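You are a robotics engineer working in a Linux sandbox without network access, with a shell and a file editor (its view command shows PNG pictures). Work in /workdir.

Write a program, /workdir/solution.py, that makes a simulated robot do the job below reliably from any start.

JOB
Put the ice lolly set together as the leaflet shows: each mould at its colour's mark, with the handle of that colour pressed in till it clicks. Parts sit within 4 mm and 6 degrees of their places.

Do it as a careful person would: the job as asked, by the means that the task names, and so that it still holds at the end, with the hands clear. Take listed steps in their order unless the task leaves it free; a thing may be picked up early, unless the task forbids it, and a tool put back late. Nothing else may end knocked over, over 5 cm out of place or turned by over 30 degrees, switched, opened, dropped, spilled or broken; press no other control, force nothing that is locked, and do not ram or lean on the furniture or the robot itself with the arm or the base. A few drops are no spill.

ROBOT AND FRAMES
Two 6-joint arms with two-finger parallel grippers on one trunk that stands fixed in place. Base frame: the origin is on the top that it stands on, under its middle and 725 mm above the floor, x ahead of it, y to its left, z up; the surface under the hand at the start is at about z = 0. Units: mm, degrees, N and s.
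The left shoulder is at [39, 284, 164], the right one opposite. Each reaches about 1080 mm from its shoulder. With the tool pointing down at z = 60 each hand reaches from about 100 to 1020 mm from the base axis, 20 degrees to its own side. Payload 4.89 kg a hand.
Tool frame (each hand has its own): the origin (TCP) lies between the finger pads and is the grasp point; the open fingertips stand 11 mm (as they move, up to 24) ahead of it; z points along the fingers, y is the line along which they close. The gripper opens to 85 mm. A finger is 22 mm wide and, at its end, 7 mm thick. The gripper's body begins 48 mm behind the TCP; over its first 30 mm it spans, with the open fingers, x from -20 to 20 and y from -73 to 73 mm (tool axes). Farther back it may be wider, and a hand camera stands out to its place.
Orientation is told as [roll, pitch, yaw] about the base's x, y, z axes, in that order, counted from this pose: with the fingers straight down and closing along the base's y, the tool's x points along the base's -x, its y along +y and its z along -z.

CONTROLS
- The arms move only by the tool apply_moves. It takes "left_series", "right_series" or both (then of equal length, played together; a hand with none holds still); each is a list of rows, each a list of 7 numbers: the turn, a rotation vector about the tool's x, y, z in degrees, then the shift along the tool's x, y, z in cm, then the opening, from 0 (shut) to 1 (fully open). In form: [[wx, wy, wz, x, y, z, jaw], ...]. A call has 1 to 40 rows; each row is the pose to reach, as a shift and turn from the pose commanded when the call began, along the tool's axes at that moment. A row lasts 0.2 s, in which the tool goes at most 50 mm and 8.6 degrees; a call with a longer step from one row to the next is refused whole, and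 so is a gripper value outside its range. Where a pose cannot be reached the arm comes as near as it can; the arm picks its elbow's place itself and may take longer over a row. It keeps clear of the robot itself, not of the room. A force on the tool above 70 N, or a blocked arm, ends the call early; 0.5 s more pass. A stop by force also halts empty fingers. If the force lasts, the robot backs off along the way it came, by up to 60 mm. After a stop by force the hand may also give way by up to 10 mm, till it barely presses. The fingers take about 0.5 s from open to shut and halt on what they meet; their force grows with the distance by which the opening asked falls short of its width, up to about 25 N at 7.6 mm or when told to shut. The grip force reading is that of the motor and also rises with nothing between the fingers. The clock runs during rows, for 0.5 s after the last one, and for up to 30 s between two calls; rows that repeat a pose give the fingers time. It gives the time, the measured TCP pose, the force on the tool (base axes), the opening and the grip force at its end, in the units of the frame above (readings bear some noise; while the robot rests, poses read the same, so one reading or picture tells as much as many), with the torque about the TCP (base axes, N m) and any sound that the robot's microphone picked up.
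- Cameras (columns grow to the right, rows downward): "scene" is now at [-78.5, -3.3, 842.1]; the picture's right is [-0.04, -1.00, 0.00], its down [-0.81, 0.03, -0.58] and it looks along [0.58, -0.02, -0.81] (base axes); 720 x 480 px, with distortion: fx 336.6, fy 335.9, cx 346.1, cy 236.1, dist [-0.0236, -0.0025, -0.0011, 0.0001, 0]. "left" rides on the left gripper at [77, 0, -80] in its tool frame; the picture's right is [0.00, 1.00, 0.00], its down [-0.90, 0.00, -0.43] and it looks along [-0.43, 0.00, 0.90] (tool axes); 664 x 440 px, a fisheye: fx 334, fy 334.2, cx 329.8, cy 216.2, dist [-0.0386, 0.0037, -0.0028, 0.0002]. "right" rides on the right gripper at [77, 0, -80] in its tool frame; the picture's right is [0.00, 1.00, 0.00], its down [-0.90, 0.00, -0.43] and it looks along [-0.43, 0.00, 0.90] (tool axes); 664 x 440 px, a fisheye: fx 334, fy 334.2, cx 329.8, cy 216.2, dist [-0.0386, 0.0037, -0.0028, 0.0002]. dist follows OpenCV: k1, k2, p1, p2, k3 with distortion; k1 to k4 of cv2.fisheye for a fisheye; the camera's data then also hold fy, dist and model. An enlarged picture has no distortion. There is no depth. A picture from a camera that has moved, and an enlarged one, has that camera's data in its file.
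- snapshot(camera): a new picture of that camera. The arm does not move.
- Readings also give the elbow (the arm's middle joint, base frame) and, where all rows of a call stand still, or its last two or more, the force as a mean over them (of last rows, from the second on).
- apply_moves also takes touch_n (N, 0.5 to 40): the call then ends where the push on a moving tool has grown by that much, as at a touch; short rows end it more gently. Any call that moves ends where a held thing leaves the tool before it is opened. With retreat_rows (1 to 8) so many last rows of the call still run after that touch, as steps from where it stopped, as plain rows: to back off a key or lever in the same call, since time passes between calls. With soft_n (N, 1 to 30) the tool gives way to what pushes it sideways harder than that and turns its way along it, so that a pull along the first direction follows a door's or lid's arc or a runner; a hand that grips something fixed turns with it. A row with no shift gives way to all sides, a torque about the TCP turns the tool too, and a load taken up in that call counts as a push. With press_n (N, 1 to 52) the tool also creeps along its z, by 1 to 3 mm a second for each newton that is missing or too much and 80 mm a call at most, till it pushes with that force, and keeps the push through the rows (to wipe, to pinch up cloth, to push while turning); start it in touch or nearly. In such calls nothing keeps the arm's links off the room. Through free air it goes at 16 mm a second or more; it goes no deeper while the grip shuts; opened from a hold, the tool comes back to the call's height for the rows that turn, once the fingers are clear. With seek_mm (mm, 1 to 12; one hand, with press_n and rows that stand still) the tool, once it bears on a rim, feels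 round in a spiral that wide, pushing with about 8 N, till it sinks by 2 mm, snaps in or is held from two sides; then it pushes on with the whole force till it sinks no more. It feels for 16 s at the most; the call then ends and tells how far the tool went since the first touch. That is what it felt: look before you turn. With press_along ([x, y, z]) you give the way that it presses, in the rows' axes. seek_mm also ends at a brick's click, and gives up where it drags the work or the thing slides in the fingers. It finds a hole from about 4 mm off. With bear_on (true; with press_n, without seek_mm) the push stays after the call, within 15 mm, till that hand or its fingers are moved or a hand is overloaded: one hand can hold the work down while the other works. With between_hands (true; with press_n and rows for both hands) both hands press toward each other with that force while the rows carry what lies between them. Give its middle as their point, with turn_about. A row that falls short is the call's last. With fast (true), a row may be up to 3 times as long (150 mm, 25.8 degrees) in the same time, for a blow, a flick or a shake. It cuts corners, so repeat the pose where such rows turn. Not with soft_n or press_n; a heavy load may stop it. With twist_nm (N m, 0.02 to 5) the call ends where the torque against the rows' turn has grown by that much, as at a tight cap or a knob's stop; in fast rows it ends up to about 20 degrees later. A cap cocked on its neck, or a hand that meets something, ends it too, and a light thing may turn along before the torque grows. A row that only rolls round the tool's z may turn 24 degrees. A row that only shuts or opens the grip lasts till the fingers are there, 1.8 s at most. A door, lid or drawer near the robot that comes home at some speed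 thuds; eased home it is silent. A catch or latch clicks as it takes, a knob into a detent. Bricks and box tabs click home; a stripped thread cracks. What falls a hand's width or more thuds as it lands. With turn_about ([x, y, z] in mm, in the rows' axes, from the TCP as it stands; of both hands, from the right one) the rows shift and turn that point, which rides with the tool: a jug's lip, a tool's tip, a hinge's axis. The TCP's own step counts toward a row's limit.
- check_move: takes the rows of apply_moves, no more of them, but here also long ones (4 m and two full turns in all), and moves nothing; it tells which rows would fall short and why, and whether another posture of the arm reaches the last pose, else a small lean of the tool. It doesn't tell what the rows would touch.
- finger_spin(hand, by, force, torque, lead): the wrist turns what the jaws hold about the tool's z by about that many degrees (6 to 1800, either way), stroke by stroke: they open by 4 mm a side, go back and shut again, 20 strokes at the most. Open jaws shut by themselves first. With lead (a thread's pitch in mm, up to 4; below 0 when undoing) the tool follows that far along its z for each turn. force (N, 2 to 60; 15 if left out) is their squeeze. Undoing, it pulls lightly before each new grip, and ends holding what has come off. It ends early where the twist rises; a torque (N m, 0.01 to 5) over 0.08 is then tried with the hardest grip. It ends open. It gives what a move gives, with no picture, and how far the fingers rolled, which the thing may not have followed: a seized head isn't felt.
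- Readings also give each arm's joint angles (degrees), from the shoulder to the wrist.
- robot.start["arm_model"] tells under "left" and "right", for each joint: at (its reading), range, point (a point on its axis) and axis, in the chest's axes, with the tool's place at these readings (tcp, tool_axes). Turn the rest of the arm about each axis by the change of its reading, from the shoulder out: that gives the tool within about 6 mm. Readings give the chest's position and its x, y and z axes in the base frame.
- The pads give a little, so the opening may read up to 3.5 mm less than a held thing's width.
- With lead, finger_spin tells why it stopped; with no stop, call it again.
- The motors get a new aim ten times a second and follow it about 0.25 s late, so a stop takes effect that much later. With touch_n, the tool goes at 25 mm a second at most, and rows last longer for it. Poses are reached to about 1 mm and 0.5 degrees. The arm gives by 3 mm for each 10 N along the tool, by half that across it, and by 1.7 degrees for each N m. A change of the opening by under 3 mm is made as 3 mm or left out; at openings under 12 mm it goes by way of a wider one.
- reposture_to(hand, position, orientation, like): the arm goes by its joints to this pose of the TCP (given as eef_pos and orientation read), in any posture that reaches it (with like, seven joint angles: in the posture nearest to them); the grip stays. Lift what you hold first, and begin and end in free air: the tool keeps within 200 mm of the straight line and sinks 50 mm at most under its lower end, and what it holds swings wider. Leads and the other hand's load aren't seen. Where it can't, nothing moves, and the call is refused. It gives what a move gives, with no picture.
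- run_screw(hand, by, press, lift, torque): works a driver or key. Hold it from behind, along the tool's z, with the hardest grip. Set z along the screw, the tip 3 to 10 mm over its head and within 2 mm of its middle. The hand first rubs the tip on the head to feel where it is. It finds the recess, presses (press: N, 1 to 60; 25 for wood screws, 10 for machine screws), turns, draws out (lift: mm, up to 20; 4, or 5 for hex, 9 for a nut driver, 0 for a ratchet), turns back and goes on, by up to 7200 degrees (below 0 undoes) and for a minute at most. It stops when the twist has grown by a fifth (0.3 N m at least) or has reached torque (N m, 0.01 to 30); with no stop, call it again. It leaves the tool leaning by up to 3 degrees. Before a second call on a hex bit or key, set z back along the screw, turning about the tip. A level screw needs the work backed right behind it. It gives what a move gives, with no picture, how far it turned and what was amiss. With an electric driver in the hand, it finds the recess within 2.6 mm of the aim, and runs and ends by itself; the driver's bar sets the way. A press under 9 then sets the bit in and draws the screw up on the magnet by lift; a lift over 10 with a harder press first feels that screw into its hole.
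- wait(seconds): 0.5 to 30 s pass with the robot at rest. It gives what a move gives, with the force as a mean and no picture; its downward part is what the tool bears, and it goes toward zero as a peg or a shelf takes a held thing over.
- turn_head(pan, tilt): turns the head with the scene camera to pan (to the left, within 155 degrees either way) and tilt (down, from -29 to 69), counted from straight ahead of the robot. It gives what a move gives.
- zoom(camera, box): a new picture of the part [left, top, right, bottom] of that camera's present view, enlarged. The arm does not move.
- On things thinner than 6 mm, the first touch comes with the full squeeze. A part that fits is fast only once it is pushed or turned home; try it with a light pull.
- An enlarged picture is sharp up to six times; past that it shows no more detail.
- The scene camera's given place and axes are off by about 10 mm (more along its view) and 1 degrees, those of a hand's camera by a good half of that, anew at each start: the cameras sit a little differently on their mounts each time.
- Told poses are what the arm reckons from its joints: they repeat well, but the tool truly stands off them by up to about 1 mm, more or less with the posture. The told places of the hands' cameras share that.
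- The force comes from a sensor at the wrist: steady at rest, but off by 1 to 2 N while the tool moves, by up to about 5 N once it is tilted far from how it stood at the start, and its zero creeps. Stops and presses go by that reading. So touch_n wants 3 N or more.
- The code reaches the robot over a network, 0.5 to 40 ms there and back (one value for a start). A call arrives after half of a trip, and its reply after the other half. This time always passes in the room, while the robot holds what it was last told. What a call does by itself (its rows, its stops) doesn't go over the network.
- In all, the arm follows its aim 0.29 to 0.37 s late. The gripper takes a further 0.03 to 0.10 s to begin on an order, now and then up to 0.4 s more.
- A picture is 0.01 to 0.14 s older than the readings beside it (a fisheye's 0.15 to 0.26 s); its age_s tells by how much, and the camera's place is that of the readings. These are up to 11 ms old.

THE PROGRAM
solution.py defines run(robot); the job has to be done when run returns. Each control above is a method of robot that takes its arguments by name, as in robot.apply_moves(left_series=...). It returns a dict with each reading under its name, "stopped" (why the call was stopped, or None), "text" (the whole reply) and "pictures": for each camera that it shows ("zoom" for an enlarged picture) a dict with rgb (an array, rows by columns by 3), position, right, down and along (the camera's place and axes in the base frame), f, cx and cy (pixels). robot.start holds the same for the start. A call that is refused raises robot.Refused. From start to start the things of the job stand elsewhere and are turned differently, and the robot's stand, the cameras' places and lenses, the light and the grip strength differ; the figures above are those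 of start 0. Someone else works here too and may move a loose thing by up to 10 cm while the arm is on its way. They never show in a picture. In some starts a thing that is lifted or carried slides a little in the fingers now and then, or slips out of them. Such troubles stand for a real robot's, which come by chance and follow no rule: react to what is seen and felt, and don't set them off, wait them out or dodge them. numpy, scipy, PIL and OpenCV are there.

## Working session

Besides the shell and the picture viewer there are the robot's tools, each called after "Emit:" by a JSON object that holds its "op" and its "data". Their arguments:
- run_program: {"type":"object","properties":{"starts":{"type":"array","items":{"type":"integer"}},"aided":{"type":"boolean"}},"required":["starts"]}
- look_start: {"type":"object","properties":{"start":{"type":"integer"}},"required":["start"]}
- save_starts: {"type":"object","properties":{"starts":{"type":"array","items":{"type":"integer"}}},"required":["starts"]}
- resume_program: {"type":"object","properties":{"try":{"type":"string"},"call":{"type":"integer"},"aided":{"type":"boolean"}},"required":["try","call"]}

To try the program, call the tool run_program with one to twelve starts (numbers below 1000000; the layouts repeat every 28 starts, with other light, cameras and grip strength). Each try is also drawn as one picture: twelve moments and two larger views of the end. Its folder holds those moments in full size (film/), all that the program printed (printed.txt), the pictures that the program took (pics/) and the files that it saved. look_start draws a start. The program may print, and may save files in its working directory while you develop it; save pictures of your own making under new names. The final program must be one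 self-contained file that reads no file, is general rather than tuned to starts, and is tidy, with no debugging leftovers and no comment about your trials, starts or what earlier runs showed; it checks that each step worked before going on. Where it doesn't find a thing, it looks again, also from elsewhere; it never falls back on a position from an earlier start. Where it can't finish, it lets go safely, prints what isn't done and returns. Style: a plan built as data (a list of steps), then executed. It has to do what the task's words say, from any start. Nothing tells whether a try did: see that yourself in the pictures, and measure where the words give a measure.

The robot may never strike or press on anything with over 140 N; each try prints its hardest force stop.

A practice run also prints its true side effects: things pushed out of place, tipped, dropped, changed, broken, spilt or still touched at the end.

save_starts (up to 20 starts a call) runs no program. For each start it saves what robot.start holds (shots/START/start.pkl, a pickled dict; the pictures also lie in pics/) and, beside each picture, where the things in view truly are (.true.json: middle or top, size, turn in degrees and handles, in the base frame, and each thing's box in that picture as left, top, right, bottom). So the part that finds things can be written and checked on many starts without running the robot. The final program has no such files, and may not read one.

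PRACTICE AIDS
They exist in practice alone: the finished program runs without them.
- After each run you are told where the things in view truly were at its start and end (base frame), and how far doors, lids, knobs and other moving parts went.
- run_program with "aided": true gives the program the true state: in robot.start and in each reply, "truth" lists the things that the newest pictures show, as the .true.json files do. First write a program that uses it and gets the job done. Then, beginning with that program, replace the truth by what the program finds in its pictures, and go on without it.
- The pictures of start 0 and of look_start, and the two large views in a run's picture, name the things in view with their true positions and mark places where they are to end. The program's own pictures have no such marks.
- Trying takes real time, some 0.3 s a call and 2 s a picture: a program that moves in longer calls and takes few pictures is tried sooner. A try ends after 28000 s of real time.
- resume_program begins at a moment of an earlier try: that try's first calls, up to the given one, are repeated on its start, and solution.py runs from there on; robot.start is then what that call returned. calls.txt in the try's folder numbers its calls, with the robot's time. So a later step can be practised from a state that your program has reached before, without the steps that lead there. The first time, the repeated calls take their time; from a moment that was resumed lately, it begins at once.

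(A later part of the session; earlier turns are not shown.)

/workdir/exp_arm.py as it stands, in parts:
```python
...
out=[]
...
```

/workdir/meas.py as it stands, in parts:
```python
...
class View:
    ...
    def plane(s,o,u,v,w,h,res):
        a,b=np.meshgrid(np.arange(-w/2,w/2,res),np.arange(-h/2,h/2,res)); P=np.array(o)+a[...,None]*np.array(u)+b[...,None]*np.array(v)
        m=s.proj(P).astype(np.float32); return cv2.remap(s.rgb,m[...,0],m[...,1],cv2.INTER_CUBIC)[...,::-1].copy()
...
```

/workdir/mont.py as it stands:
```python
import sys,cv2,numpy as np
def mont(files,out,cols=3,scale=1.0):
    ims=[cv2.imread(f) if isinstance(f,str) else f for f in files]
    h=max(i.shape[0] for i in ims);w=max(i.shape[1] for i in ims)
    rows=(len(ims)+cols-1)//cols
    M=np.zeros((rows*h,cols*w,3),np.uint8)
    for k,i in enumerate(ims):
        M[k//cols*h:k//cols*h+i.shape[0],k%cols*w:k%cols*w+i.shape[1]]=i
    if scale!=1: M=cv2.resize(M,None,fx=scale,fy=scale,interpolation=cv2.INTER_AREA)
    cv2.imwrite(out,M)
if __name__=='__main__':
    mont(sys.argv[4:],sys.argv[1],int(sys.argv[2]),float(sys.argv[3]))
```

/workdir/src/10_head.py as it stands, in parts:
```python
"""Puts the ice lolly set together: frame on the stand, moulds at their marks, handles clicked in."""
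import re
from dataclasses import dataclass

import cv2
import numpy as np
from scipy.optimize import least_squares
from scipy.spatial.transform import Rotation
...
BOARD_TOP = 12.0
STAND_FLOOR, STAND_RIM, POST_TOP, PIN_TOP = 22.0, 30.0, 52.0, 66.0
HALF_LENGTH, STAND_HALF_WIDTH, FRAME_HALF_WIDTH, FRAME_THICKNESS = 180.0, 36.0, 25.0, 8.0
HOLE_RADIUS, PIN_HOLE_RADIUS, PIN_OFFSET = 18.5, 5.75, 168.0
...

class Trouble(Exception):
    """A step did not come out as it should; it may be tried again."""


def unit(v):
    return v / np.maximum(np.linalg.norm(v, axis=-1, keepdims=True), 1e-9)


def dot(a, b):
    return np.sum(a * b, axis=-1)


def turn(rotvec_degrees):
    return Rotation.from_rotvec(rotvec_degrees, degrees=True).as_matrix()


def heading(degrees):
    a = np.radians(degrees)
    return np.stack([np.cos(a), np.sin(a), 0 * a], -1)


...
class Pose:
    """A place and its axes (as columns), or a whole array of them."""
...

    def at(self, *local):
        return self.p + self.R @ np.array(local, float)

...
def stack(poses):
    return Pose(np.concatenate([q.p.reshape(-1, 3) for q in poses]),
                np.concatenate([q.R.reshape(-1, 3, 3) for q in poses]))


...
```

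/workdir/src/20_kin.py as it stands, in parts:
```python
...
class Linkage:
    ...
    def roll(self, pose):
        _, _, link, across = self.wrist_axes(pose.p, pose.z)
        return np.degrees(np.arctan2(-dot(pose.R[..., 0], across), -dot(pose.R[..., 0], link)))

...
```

View /workdir/m.png

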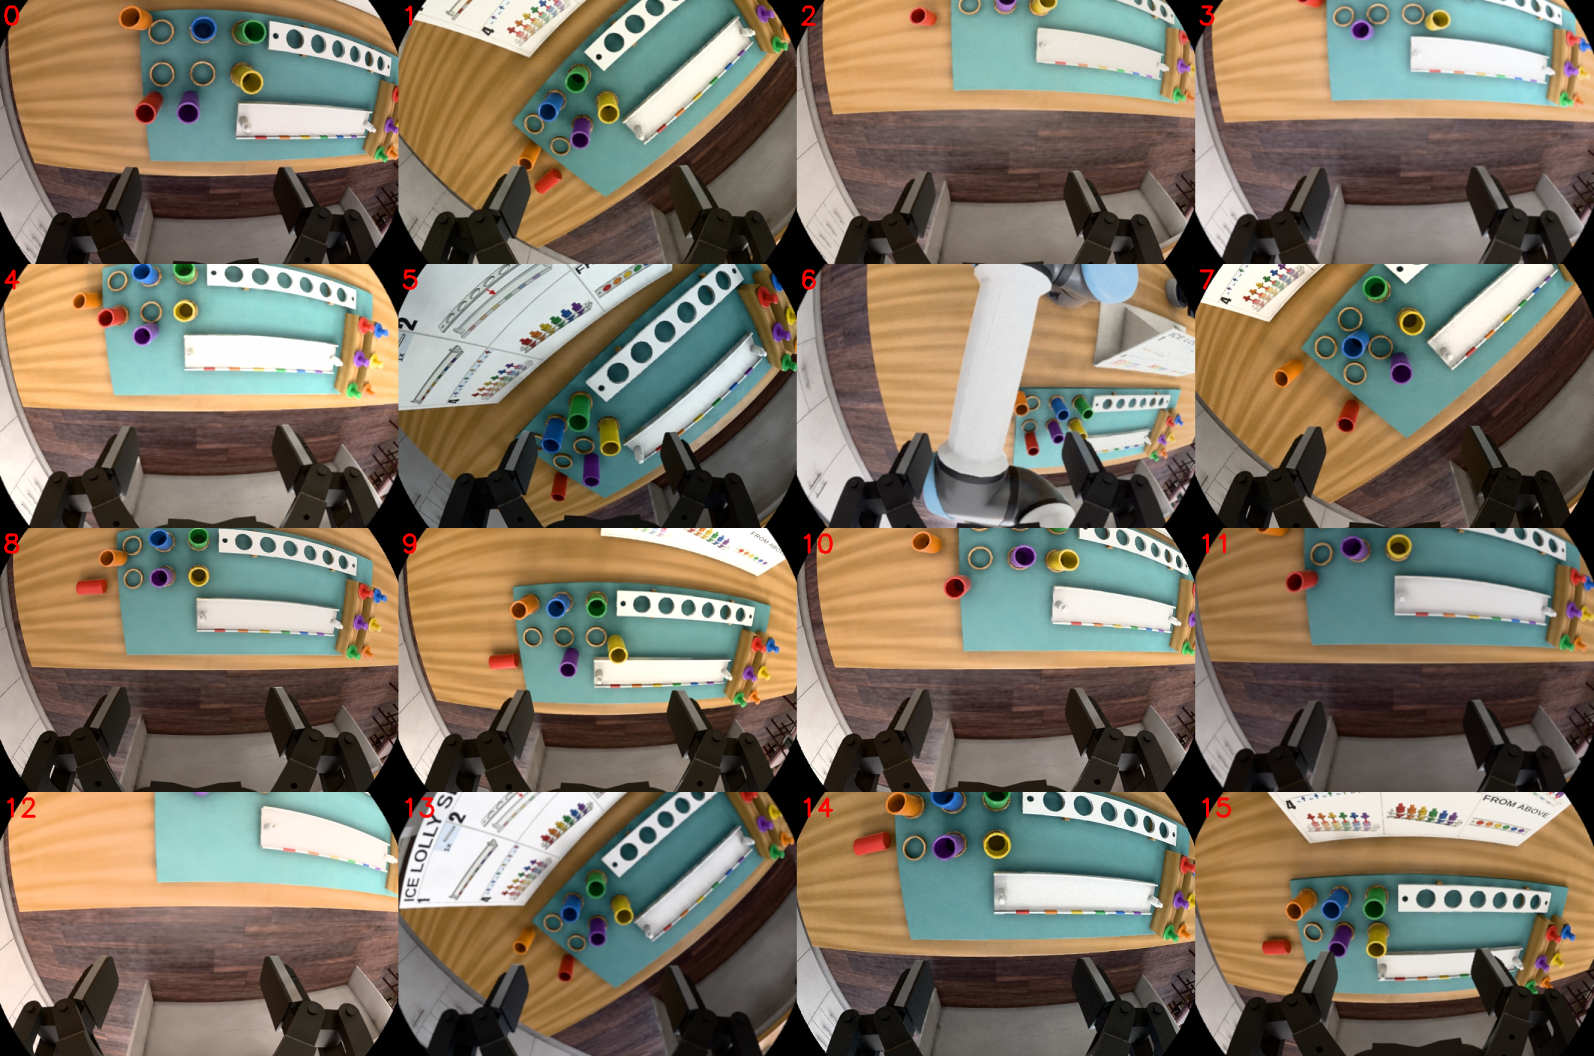

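```bash
cd /workdir && cat > col.py <<'E'
import pickle,json,numpy as np,cv2,glob,os
S=sorted(int(os.path.basename(p)) for p in glob.glob('shots/*'))
np.set_printoptions(precision=2,suppress=True,linewidth=220)
def hsv(rgb): return cv2.cvtColor(cv2.GaussianBlur(rgb,(0,0),.7).astype(np.float32)/255,cv2.COLOR_RGB2HSV)
for s in S[:34]:
    d=pickle.load(open(f'shots/{s}/start.pkl','rb'))
    for cam in ('right',):
        rgb=d['pictures'][cam]['rgb']; H=hsv(rgb); T=json.load(open(f'shots/{s}/pics/000_{cam}.true.json'))['things']
        h,sa,v=H[...,0],H[...,1],H[...,2]
        wood=(h>22)&(h<55)&(sa>.2)&(v>.3); teal=(h>160)&(h<200)&(sa>.12)&(v>.25)
        f=lambda m:'%3.0f %2.0f %2.0f'%tuple(np.median(H[m],0)*[1,100,99]) if m.sum()>30 else '    -    '
        o=f'{s:3d} wood {f(wood)} s95 {100*np.percentile(sa[wood],95):.0f}|teal {f(teal)}'
        for c,lo,hi in(('red',-25,12),('orange',15,40),('yellow',42,70),('green',100,158),('blue',200,240),('purple',250,310)):
            m=np.zeros_like(wood)
            for t in T:
                if t['name']==c+' lolly mould' and 'box' in t:
                    l,tp,r,b=t['box']; w,hh=(r-l)//4,(b-tp)//4; m[max(0,tp+hh):b-hh,l+w:r-w]=1
            m&=((h-lo)%360<hi-lo)&(v>.3)
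            o+=f'|{c[0]} {f(m)}'
        print(o)
E
python col.py
```

```text
  0 wood  30 53 69 s95 63|teal 180 31 52|r   4 81 50|o  25 98 46|y  46 83 49|g 130 52 47|b     -    |p 277 53 37
  1 wood  34 61 62 s95 71|teal 169 34 57|r   8 86 73|o  32 97 62|y  48 91 47|g 126 55 54|b 211 78 50|p 279 64 35
  2 wood  31 49 85 s95 58|teal 171 28 74|r   5 88 52|o  30 47 84|y  46 73 70|g 142 12 60|b     -    |p 282 41 70
  3 wood  31 46 87 s95 55|teal 184 31 78|r   6 75 92|o  23 11 51|y  48 95 49|g 140 11 55|b 219 30 64|p 279 86 33
  4 wood  33 51 96 s95 60|teal 175 29 78|r   5 82 66|o  29 93 80|y  45 96 39|g 127 87 37|b 213 91 50|p 278 42 65
  5 wood  36 61 44 s95 72|teal 184 45 42|r   8 97 38|o     -    |y  55 96 50|g 133 82 36|b 210 96 38|p 275 79 31
  6 wood  31 47 76 s95 53|teal 180 29 64|r   7 88 54|o  29 91 72|y  50 82 61|g 131 63 43|b 212 79 51|p 277 64 36
  7 wood  33 59 66 s95 70|teal 173 33 54|r   8 91 54|o  31 96 75|y  47 98 38|g     -    |b 214 74 58|p 277 49 40
  8 wood  31 54 72 s95 64|teal 174 29 59|r   5 78 80|o  27 91 64|y  44 93 42|g     -    |b 214 83 45|p 282 43 61
  9 wood  32 57 75 s95 66|teal 169 31 58|r   6 83 81|o  26 93 63|y  49 88 67|g 127 49 56|b 214 65 64|p 282 60 37
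 10 wood  31 51 82 s95 61|teal 177 30 68|r   4 98 36|o  26 94 56|y  46 99 47|g     -    |b 218 29 49|p     -    
 11 wood  31 53 60 s95 64|teal 183 35 50|r   3 80 56|o  30 88 71|y  47 98 36|g 126 13 35|b 216 36 37|p 276 55 50
 12 wood  28 48 97 s95 56|teal 172 25 83|r   7 21 50|o  28 44 96|y  48  9 78|g 144 11 59|b     -    |p 273 39 75
 13 wood  33 61 54 s95 74|teal 185 42 45|r   8 96 44|o  32 98 58|y  51 90 56|g 131 62 42|b 213 86 43|p 274 70 35
 14 wood  33 52 67 s95 69|teal 181 36 57|r   4 76 78|o  30 90 69|y  49 95 39|g 134 59 59|b 214 79 71|p 273 50 61
 15 wood  32 55 65 s95 67|teal 177 33 50|r   6 86 68|o  30 96 58|y  50 95 53|g 126 61 41|b 212 77 44|p 278 64 33
 16 wood  32 52 81 s95 61|teal 176 31 69|r   6 84 66|o  28 98 45|y  47 97 42|g 130 90 31|b 211 96 36|p 276 44 61
 17 wood  35 52 45 s95 65|teal 192 50 45|r   9 96 37|o  32 88 63|y  54 73 52|g     -    |b     -    |p 262 60 40
 18 wood  33 58 63 s95 68|teal 174 33 51|r  10 96 52|o  31 96 62|y  47 99 37|g     -    |b 214 72 60|p 275 55 37
 19 wood  37 61 39 s95 72|teal 186 50 38|r   8 97 38|o  34 98 47|y  55 87 46|g 138 67 35|b 211 93 36|p 268 72 34
 20 wood  31 55 73 s95 64|teal 171 30 58|r   5 81 67|o  28 93 78|y  45 96 43|g     -    |b 211 97 34|p 282 52 47
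 21 wood  33 56 60 s95 67|teal 177 33 51|r  11 97 47|o  32 98 57|y  53 93 65|g 126 70 43|b 210 88 41|p 280 69 34
 22 wood  32 50 86 s95 59|teal 174 30 73|r   6 80 82|o  27 80 89|y  45 55 84|g 141  9 62|b     -    |p 277 43 77
 23 wood  30 58 64 s95 70|teal 177 32 51|r   4 83 74|o  30 98 68|y  46 80 61|g     -    |b 215 71 54|p 278 53 42
 24 wood  32 55 73 s95 65|teal 178 31 62|r   6 86 55|o  29 93 71|y  47 98 40|g     -    |b 212 98 32|p 277 45 59
 25 wood  31 63 54 s95 75|teal 177 36 42|r   7 96 41|o  29 98 51|y  49 94 49|g 131 59 41|b 211 80 41|p 281 53 41
 26 wood  31 56 59 s95 67|teal 176 31 46|r   8 96 46|o  30 92 77|y  52 95 51|g 125 74 36|b 210 88 37|p 281 50 33
 27 wood  33 52 64 s95 60|teal 182 33 57|r   7 83 59|o  27 83 57|y  47 96 37|g     -    |b 216 82 34|p 272 46 48
 28 wood  32 49 74 s95 60|teal 185 36 60|r   4 76 53|o  28 90 73|y  47 98 38|g     -    |b 213 98 35|p 270 50 52
 29 wood  33 64 50 s95 74|teal 183 42 43|r   6 89 57|o  31 97 52|y  49 84 57|g     -    |b 214 83 44|p 276 66 37
 30 wood  33 49 78 s95 58|teal 177 32 67|r   9 86 71|o  29 86 74|y  50 94 43|g 135  9 70|b 217 43 52|p 276 44 60
 31 wood  32 55 68 s95 69|teal 180 34 54|r   7 90 61|o  28 91 64|y  46 99 36|g 131 60 47|b 214 82 52|p 276 51 54
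 34 wood  31 53 77 s95 60|teal 167 27 68|r   9 91 63|o  29 97 72|y  49 85 57|g 123 67 42|b 211 76 47|p 278 64 32
 37 wood  31 65 64 s95 76|teal 161 42 30|r   8 89 72|o  29 97 62|y  48 93 62|g 120 54 49|b 210 75 49|p 292 64 34
```

```bash
cd /workdir && cat > col2.py <<'E'
import pickle,json,numpy as np,cv2,glob,os
from mont import mont
def hsv(rgb): return cv2.cvtColor(cv2.GaussianBlur(rgb,(0,0),.7).astype(np.float32)/255,cv2.COLOR_RGB2HSV)
ims=[]
for s in (0,4,5,12,13,22,25,37):
    d=pickle.load(open(f'shots/{s}/start.pkl','rb'))
    for mode in (0,1):
        P=np.full((300,380,3),255,np.uint8)
        for cam in ('right','left'):
            rgb=d['pictures'][cam]['rgb']; H=hsv(rgb); h,sa,v=H[...,0],H[...,1],H[...,2]
            if mode==0:
                m=(h>18)&(h<42)&(v>.1); P[(299-sa[m]*299).astype(int),(v[m]*379).astype(int)]=rgb[m][:,::-1]
            else:
                m=(v>.3); P[(299-sa[m]*299).astype(int),((h[m]+30)%360).astype(int)]=rgb[m][:,::-1]
        P[::60]=128; P[:,::76]=128
        cv2.putText(P,str(s),(5,290),0,.8,(0,0,255),2); ims.append(P)
mont(ims,'m.png',4)
D=pickle.load(open('runs/011_start14/out.pkl','rb'))
ims=[]
for i,d in enumerate(D):
    im=cv2.resize(d['pic']['rgb'][...,::-1],None,fx=.4,fy=.4,interpolation=cv2.INTER_AREA).copy(); cv2.putText(im,str(i),(5,20),0,.6,(0,0,255),2); ims.append(im)
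mont(ims,'m2.png',6)
E
python col2.py
```

```text
(no output)
```

View /workdir/m.png

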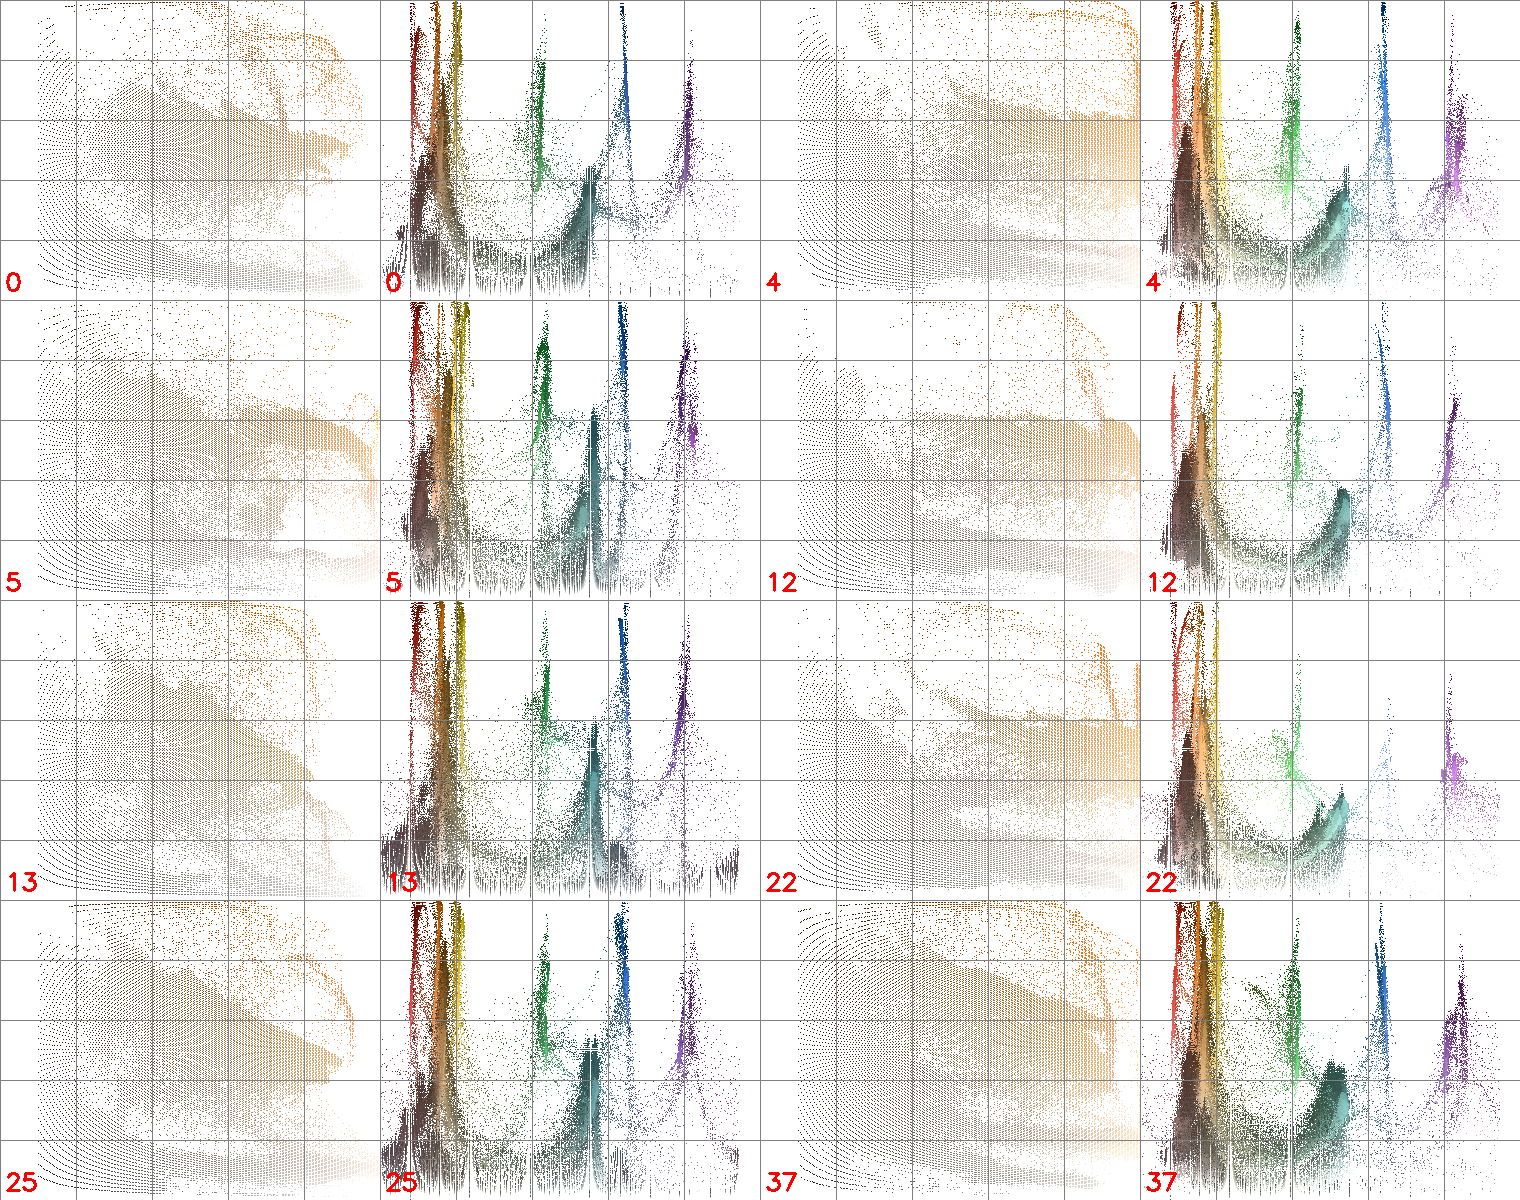

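View /workdir/m2.png

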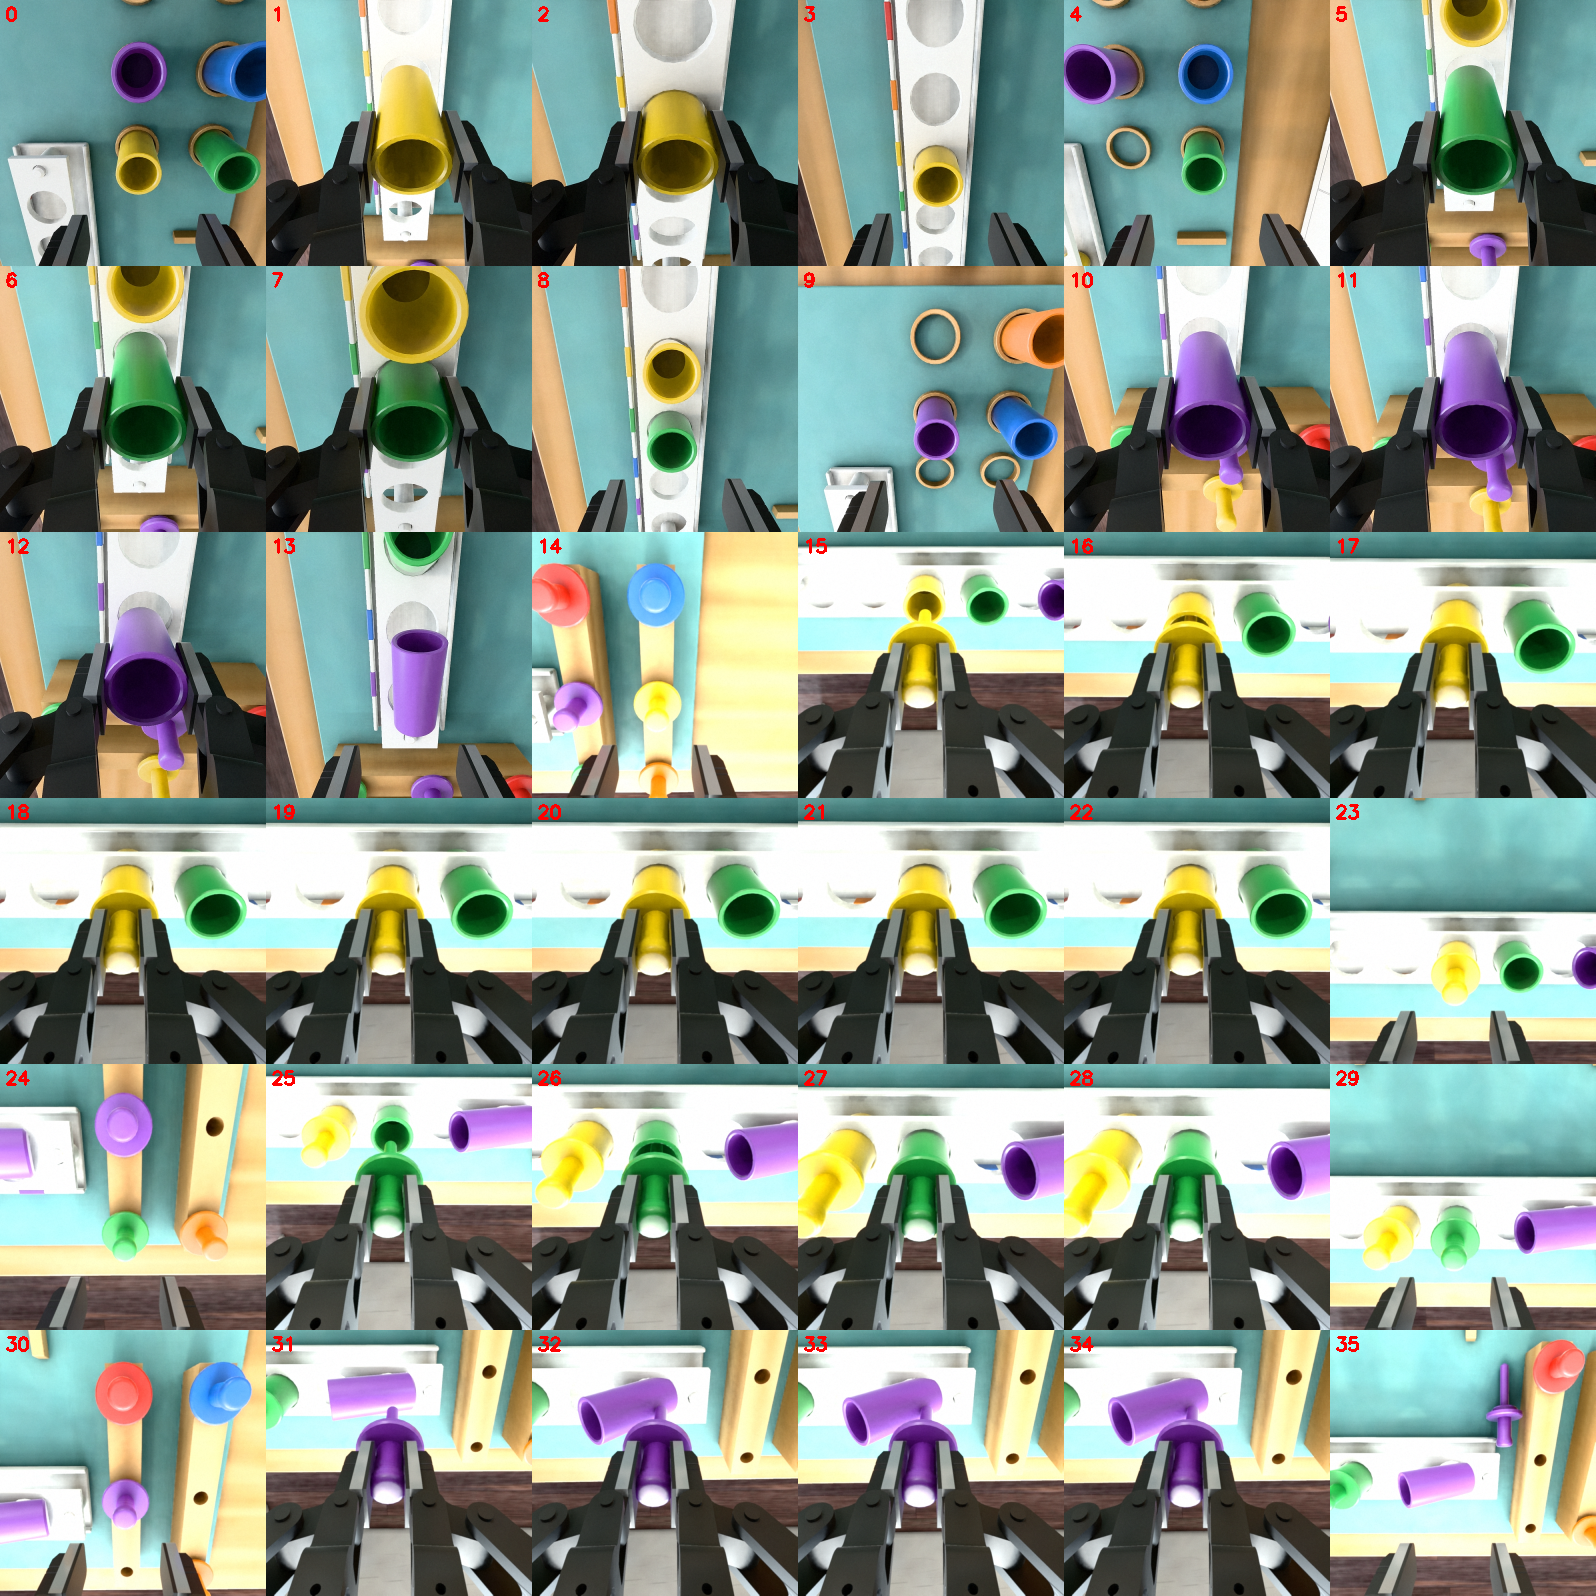

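```bash
cd /workdir && df -h . | tail -1 && python - <<'E'
import pickle,numpy as np,cv2
from meas import View
from mont import mont
D=pickle.load(open('runs/004_start0/out.pkl','rb'))+pickle.load(open('runs/005_start0/out.pkl','rb'))
for i,d in enumerate(D): print(i,d['side'],d['box'],np.round(d['pic']['position']),round(d['pic']['f']),end=' | ')
D=pickle.load(open('runs/011_start14/out.pkl','rb'))
ims=[]
for i,z,c in ((24,66,(530,215)),(35,66,(500,190)),(9,18,(450,-300)),(4,26,(400,-130))):
    v=View(D[i]['pic']); im=v.plane((*c,z),(0,-1,0),(-1,0,0),280,280,.7)
    for k in range(-7,8): 
        p=int(200+k*20/.7); im[p:p+1,::4]=0; im[::4,p:p+1]=0
    ims.append(im); print(D[i]['pic']['position'])
mont(ims,'m.png',4)
E
```

```text
/dev/vda        252G  1.9G   80G   3% /
0 right None [363.  11. 281.] 334 | 1 right [62, 0, 602, 358] [363.  11. 281.] 225 | 2 right None [333. -80. 201.] 334 | 3 right [112, 0, 552, 290] [333. -80. 201.] 329 | 4 right [112, 0, 552, 290] [333.  91. 211.] 329 | 5 right [112, 0, 552, 290] [390. -67. 251.] 329 | 6 right [112, 0, 552, 290] [352.  76. 251.] 329 | 7 right [112, 0, 552, 290] [426.  10. 272.] 329 | 8 right [62, 0, 602, 358] [493. -34. 281.] 225 | 9 right [112, 0, 552, 290] [ 483. -169.  206.] 329 | 10 right [112, 0, 552, 290] [483. 101. 216.] 329 | 11 right [180, 180, 480, 380] [549.  -6. 181.] 612 | 12 left [112, 0, 552, 290] [373. 186. 231.] 329 | 13 left None [373. 186. 176.] 334 | 14 left None [373. 186. 177.] 334 | 15 left None [373. 186. 280.] 334 | 16 left [180, 100, 480, 400] [373. 186. 280.] 594 | 17 right None [ 560. -261.  164.] 334 | 18 right [230, 60, 430, 260] [ 560. -261.  164.] 978 | 19 right [130, 60, 530, 440] [ 559. -166.  146.] 373 | 20 right [230, 140, 430, 340] [ 559. -166.  146.] 1013 | 21 right None [ 559. -287.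  147.] 334 | 22 right [180, 140, 480, 440] [ 559. -286.  147.] 548 | 23 right [180, 140, 480, 440] [ 559. -286.  147.] 548 | [533.5 185.5 251. ]
[473.7 100.  301.1]
[ 463.4 -356.3  250.8]
[ 390.1 -286.7  251. ]
```

View /workdir/m.png

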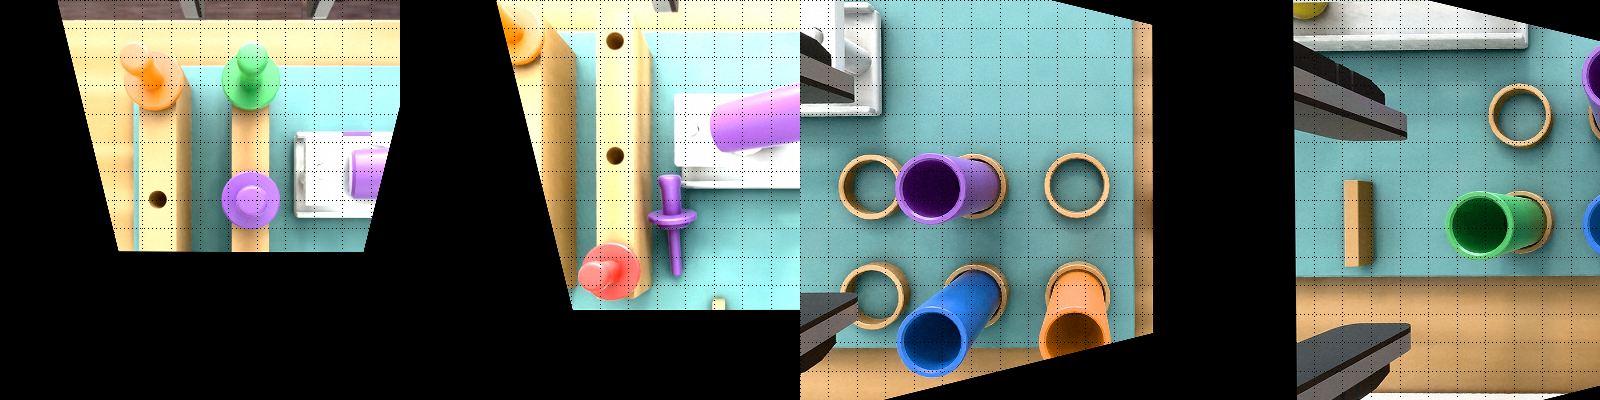

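```bash
cd /workdir && cat > src/15_shapes.py <<'E'


# ---------------------------------------------------------------- the things' shapes

class Block:
    """A box, perhaps with upright round holes (y, radius) along its middle."""

    def __init__(self, colour, centre, half, holes=(), R=np.eye(3)):
        self.colour, self.holes = colour, holes
        self.pose, self.half = Pose(np.array(centre, float), R), np.array(half, float)
        self.creases = [np.concatenate(part) for part in zip(*(np.broadcast_arrays(*c) for c in self.sample()))]

    def sample(self):
        """Points along the creases, each with the normals of the two faces that meet there."""
        for i, a, b in product(range(3), (-1, 1), (-1, 1)):
            along, first, second = np.roll(np.eye(3), -i, 0)
            count = int(np.ceil(self.half[i] / 3))
            steps = ((np.arange(count) + 0.5) * 2 / count - 1)[:, None]
            yield (steps * along + a * first + b * second) * self.half, a * first, b * second
        for (y, radius), end in product(self.holes, (-1, 1)):
            yield circle(radius) * radius + y * Y + end * self.half[2] * Z, -circle(radius), end * Z

    def excess(self, q):
        return np.abs(q) - self.half

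    def distance(self, points):
        excess = self.excess(self.pose.local(points))
        return np.linalg.norm(np.maximum(excess, 0), axis=-1) + np.minimum(excess.max(-1), 0)

    def span(self, eye, rays):
        ends = (np.array([-self.half, self.half])[:, None] - eye) / rays
        return ends.min(0).max(-1), ends.max(0).min(-1)

    def entry(self, eye, targets):
        """At which fraction of the way to each target the line of sight enters; infinite if it passes."""
        eye = self.pose.local(eye)
        rays = self.pose.local(targets) - eye + 1e-9
        near, far = self.span(eye, rays)
        hit = (near < far) & (near > 0)
        for y, radius in self.holes:
            hit &= np.any([np.hypot(*(eye + t[:, None] * rays - y * Y).T[:2]) > radius for t in (near, far)], 0)
        return np.where(hit, near, np.inf)

    def contour(self, eye):
        """Points of the outline as seen from the eye, with the way that leads out of it."""
        points, first, second = self.creases
        sight = points - eye
        out = unit(np.cross(np.cross(first, second), sight))
        grazed = dot(first, sight) * dot(second, sight) < 0
        return points[grazed], (out * np.sign(dot(out, first + second))[:, None])[grazed]


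class Rod(Block):
    """An upright cylinder."""

    def __init__(self, colour, radius, foot, top, x=0.0, y=0.0):
        super().__init__(colour, (x, y, (foot + top) / 2), (radius, radius, (top - foot) / 2))

    def sample(self):
        for end in (-1, 1):
            yield (circle(self.half[0]) + end * Z) * self.half, circle(self.half[0]), end * Z

    def excess(self, q):
        return np.stack([np.hypot(q[..., 0], q[..., 1]), np.abs(q[..., 2])], -1) - self.half[1:]

    def span(self, eye, rays):
        near, far = super().span(eye, rays)
        a, b, c = dot(rays[:, :2], rays[:, :2]), rays[:, :2] @ eye[:2], eye[:2] @ eye[:2] - self.half[0] ** 2
        root = np.sqrt(np.maximum(b * b - a * c, 0))
        return np.maximum(near, (-b - root) / a), np.minimum(far, (-b + root) / a)

    def contour(self, eye):
        points, out = super().contour(eye)
        radius, half, away = self.half[0], self.half[2], np.hypot(*eye[:2])
        if away < 1.3 * radius or half < 4:
            return points, out
        sides = heading(np.degrees(np.arctan2(eye[1], eye[0]) + np.arccos(radius / away) * np.array([-1, 1])))
        heights = np.linspace(-half, half, int(half * away / np.linalg.norm(eye)) + 2)[1:-1]
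        flanks = (radius * sides[:, None] + heights[:, None] * Z).reshape(-1, 3)
        return np.vstack([points, flanks]), np.vstack([out, np.repeat(sides, len(heights), 0)])


def circle(radius):
    return heading(np.linspace(0, 360, int(2.5 * radius), endpoint=False))


@dataclass(eq=False)
class Thing:
    """A rigid thing; its pose is None as long as it is not known."""
    kind: str
    colour: str
    solids: list
    pose: Pose = None
    margin: float = 0.0

    def __str__(self):
        return f"{self.colour} {self.kind}" if self.round else self.kind

    @property
    def round(self):
        return self.kind in ("mould", "handle")

    @cached_property
    def skin(self):
        return np.vstack([solid.pose.points(solid.creases[0]) for solid in self.solids])

    def foot(self, pose):
        return pose.points(self.skin)[:, 2].min()

    def distance(self, points, limit):
        """The distance to each point, as far as it is under that point's limit."""
        local, result = self.pose.local(points), limit + self.margin
        near = np.flatnonzero(np.maximum(self.skin.min(0) - local, local - self.skin.max(0)).max(-1) < result)
        result[near] = np.min([result[near]] + [solid.distance(local[near]) for solid in self.solids], 0)
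        return result - self.margin

    def entries(self, eye, targets):
        eye, targets = self.pose.local(eye), self.pose.local(targets)
        return [(solid.colour, solid.entry(eye, targets)) for solid in self.solids]

    def outline(self, pose, eye):
        """Points, outward ways and colours of the borders that the thing shows to the eye."""
        eye = pose.local(eye)
        contours = [(solid, *solid.contour(solid.pose.local(eye))) for solid in self.solids]
        points = np.vstack([solid.pose.points(points) for solid, points, _ in contours])
        out = np.vstack([out @ solid.pose.R.T for solid, _, out in contours])
        colours = np.concatenate([[solid.colour] * len(out) for solid, _, out in contours])
        shown = colours != "wood"
        for solid in self.solids:
            entry = solid.entry(eye, points + 0.3 * out)
            shown &= (entry > 0.99) & ((colours != solid.colour) | np.isinf(entry))
        return pose.points(points[shown]), out[shown] @ pose.R.T, colours[shown]


def new_board():
    """x points away from the robot; the handles' racks are toward +y."""
    solids = [Block("teal", (0, 0, BOARD_TOP / 2), (150, 340, BOARD_TOP / 2))]
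    solids += [Block("wood", (30, y, 39), (100, 13, 27)) for y in (235, 300)]
    solids += [Block("wood", (-110, y, 19), (30, 6, 7)) for y in (-44, 164)]
    solids += [Rod("wood", 23, BOARD_TOP, 24, x, y) for x in (-35, -110) for y in (-160, -230, -300)]
    return Thing("board", "teal", solids)


def new_stand():
    solids = [Block("white", (0, 0, (BOARD_TOP + STAND_FLOOR) / 2), (36, 180, (STAND_FLOOR - BOARD_TOP) / 2))]
    for side in (-1, 1):
        solids += [Block("white", (side * RIM_OFFSET, 0, STAND_RIM - 4), (2, 180, 4)),
                   Rod("white", 9, STAND_FLOOR, POST_TOP, y=side * PIN_OFFSET),
                   Rod("white", 5, POST_TOP, PIN_TOP, y=side * PIN_OFFSET)]
    return Thing("stand", "white", solids)


def new_frame():
    holes = [(y, 18.5) for y in SLOTS] + [(y, 5.75) for y in (-PIN_OFFSET, PIN_OFFSET)]
    return Thing("frame", "white", [Block("white", (0, 0, 0), (25, 180, 4), holes)])


def new_mould(colour):
    return Thing("mould", colour, [Rod(colour, 17.5, -34, 36), Rod(colour, 15.5, -36, -34)])


def new_handle(colour):
    """From the tip up: stick, plug, disc, neck and knob."""
    parts = (4.5, -42, 2), (13.6, 2, 8), (19.5, 8, 12), (7.5, 12, 42), (9, 35.5, 40)
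    return Thing("handle", colour, [Rod(colour, *part) for part in parts])


def new_leaflet():
    """A sheet that faces +x and leans back on two ribs over a base plate."""
    up = turn(-Y * SHEET_LEAN)
    solids = [Block("white", SHEET_FOOT * X + up @ Z * SHEET_HEIGHT / 2, (1.5, 210, SHEET_HEIGHT / 2), R=up),
              Block("white", (0, 0, 2), (SHEET_FOOT, 210, 2))]
    solids += [Block("wood", (-35, y, 70), (50, 6, 70)) for y in (-130, 130)]
    return Thing("leaflet", "white", solids)
E
python - <<'E'
import re
s=open('/workdir/src/10_head.py').read()
s=s.replace('''import re
from dataclasses import dataclass
''','''from dataclasses import dataclass
from functools import cached_property
from itertools import product
''').replace('from scipy.optimize import least_squares','from scipy.optimize import linear_sum_assignment')
a=s.index('HALF_LENGTH,'); b=s.index('\n\nclass Trouble')
s=s[:a]+'''FRAME_TOP, RACK_TOP = 60.0, 66.0
RIM_OFFSET, PIN_OFFSET = 34.0, 168.0
SLOTS = 52.0 * (np.arange(6) - 2.5)
SHEET_HEIGHT, SHEET_FOOT, SHEET_LEAN = 303.0, 96.5, 30.0
'''+s[b:]
s=s.replace('''    def at(self, *local):''','''    def local(self, points):
        return (points - self.p) @ self.R

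    def at(self, *local):''')
open('/workdir/src/10_head.py','w').write(s)
k=open('/workdir/src/20_kin.py').read()
open('/workdir/src/20_kin.py','w').write('\n\n'+k)
E
python - <<'E'
import pickle,numpy as np,cv2
from mont import mont
ims=[]
for s in (6,13,27,7,21,10):
    im=cv2.imread(f'/workdir/shots/{s}/pics/000_scene.png'); ims.append(im)
mont(ims,'/workdir/m.png',3,.75)
E
```

```text
(no output)
```

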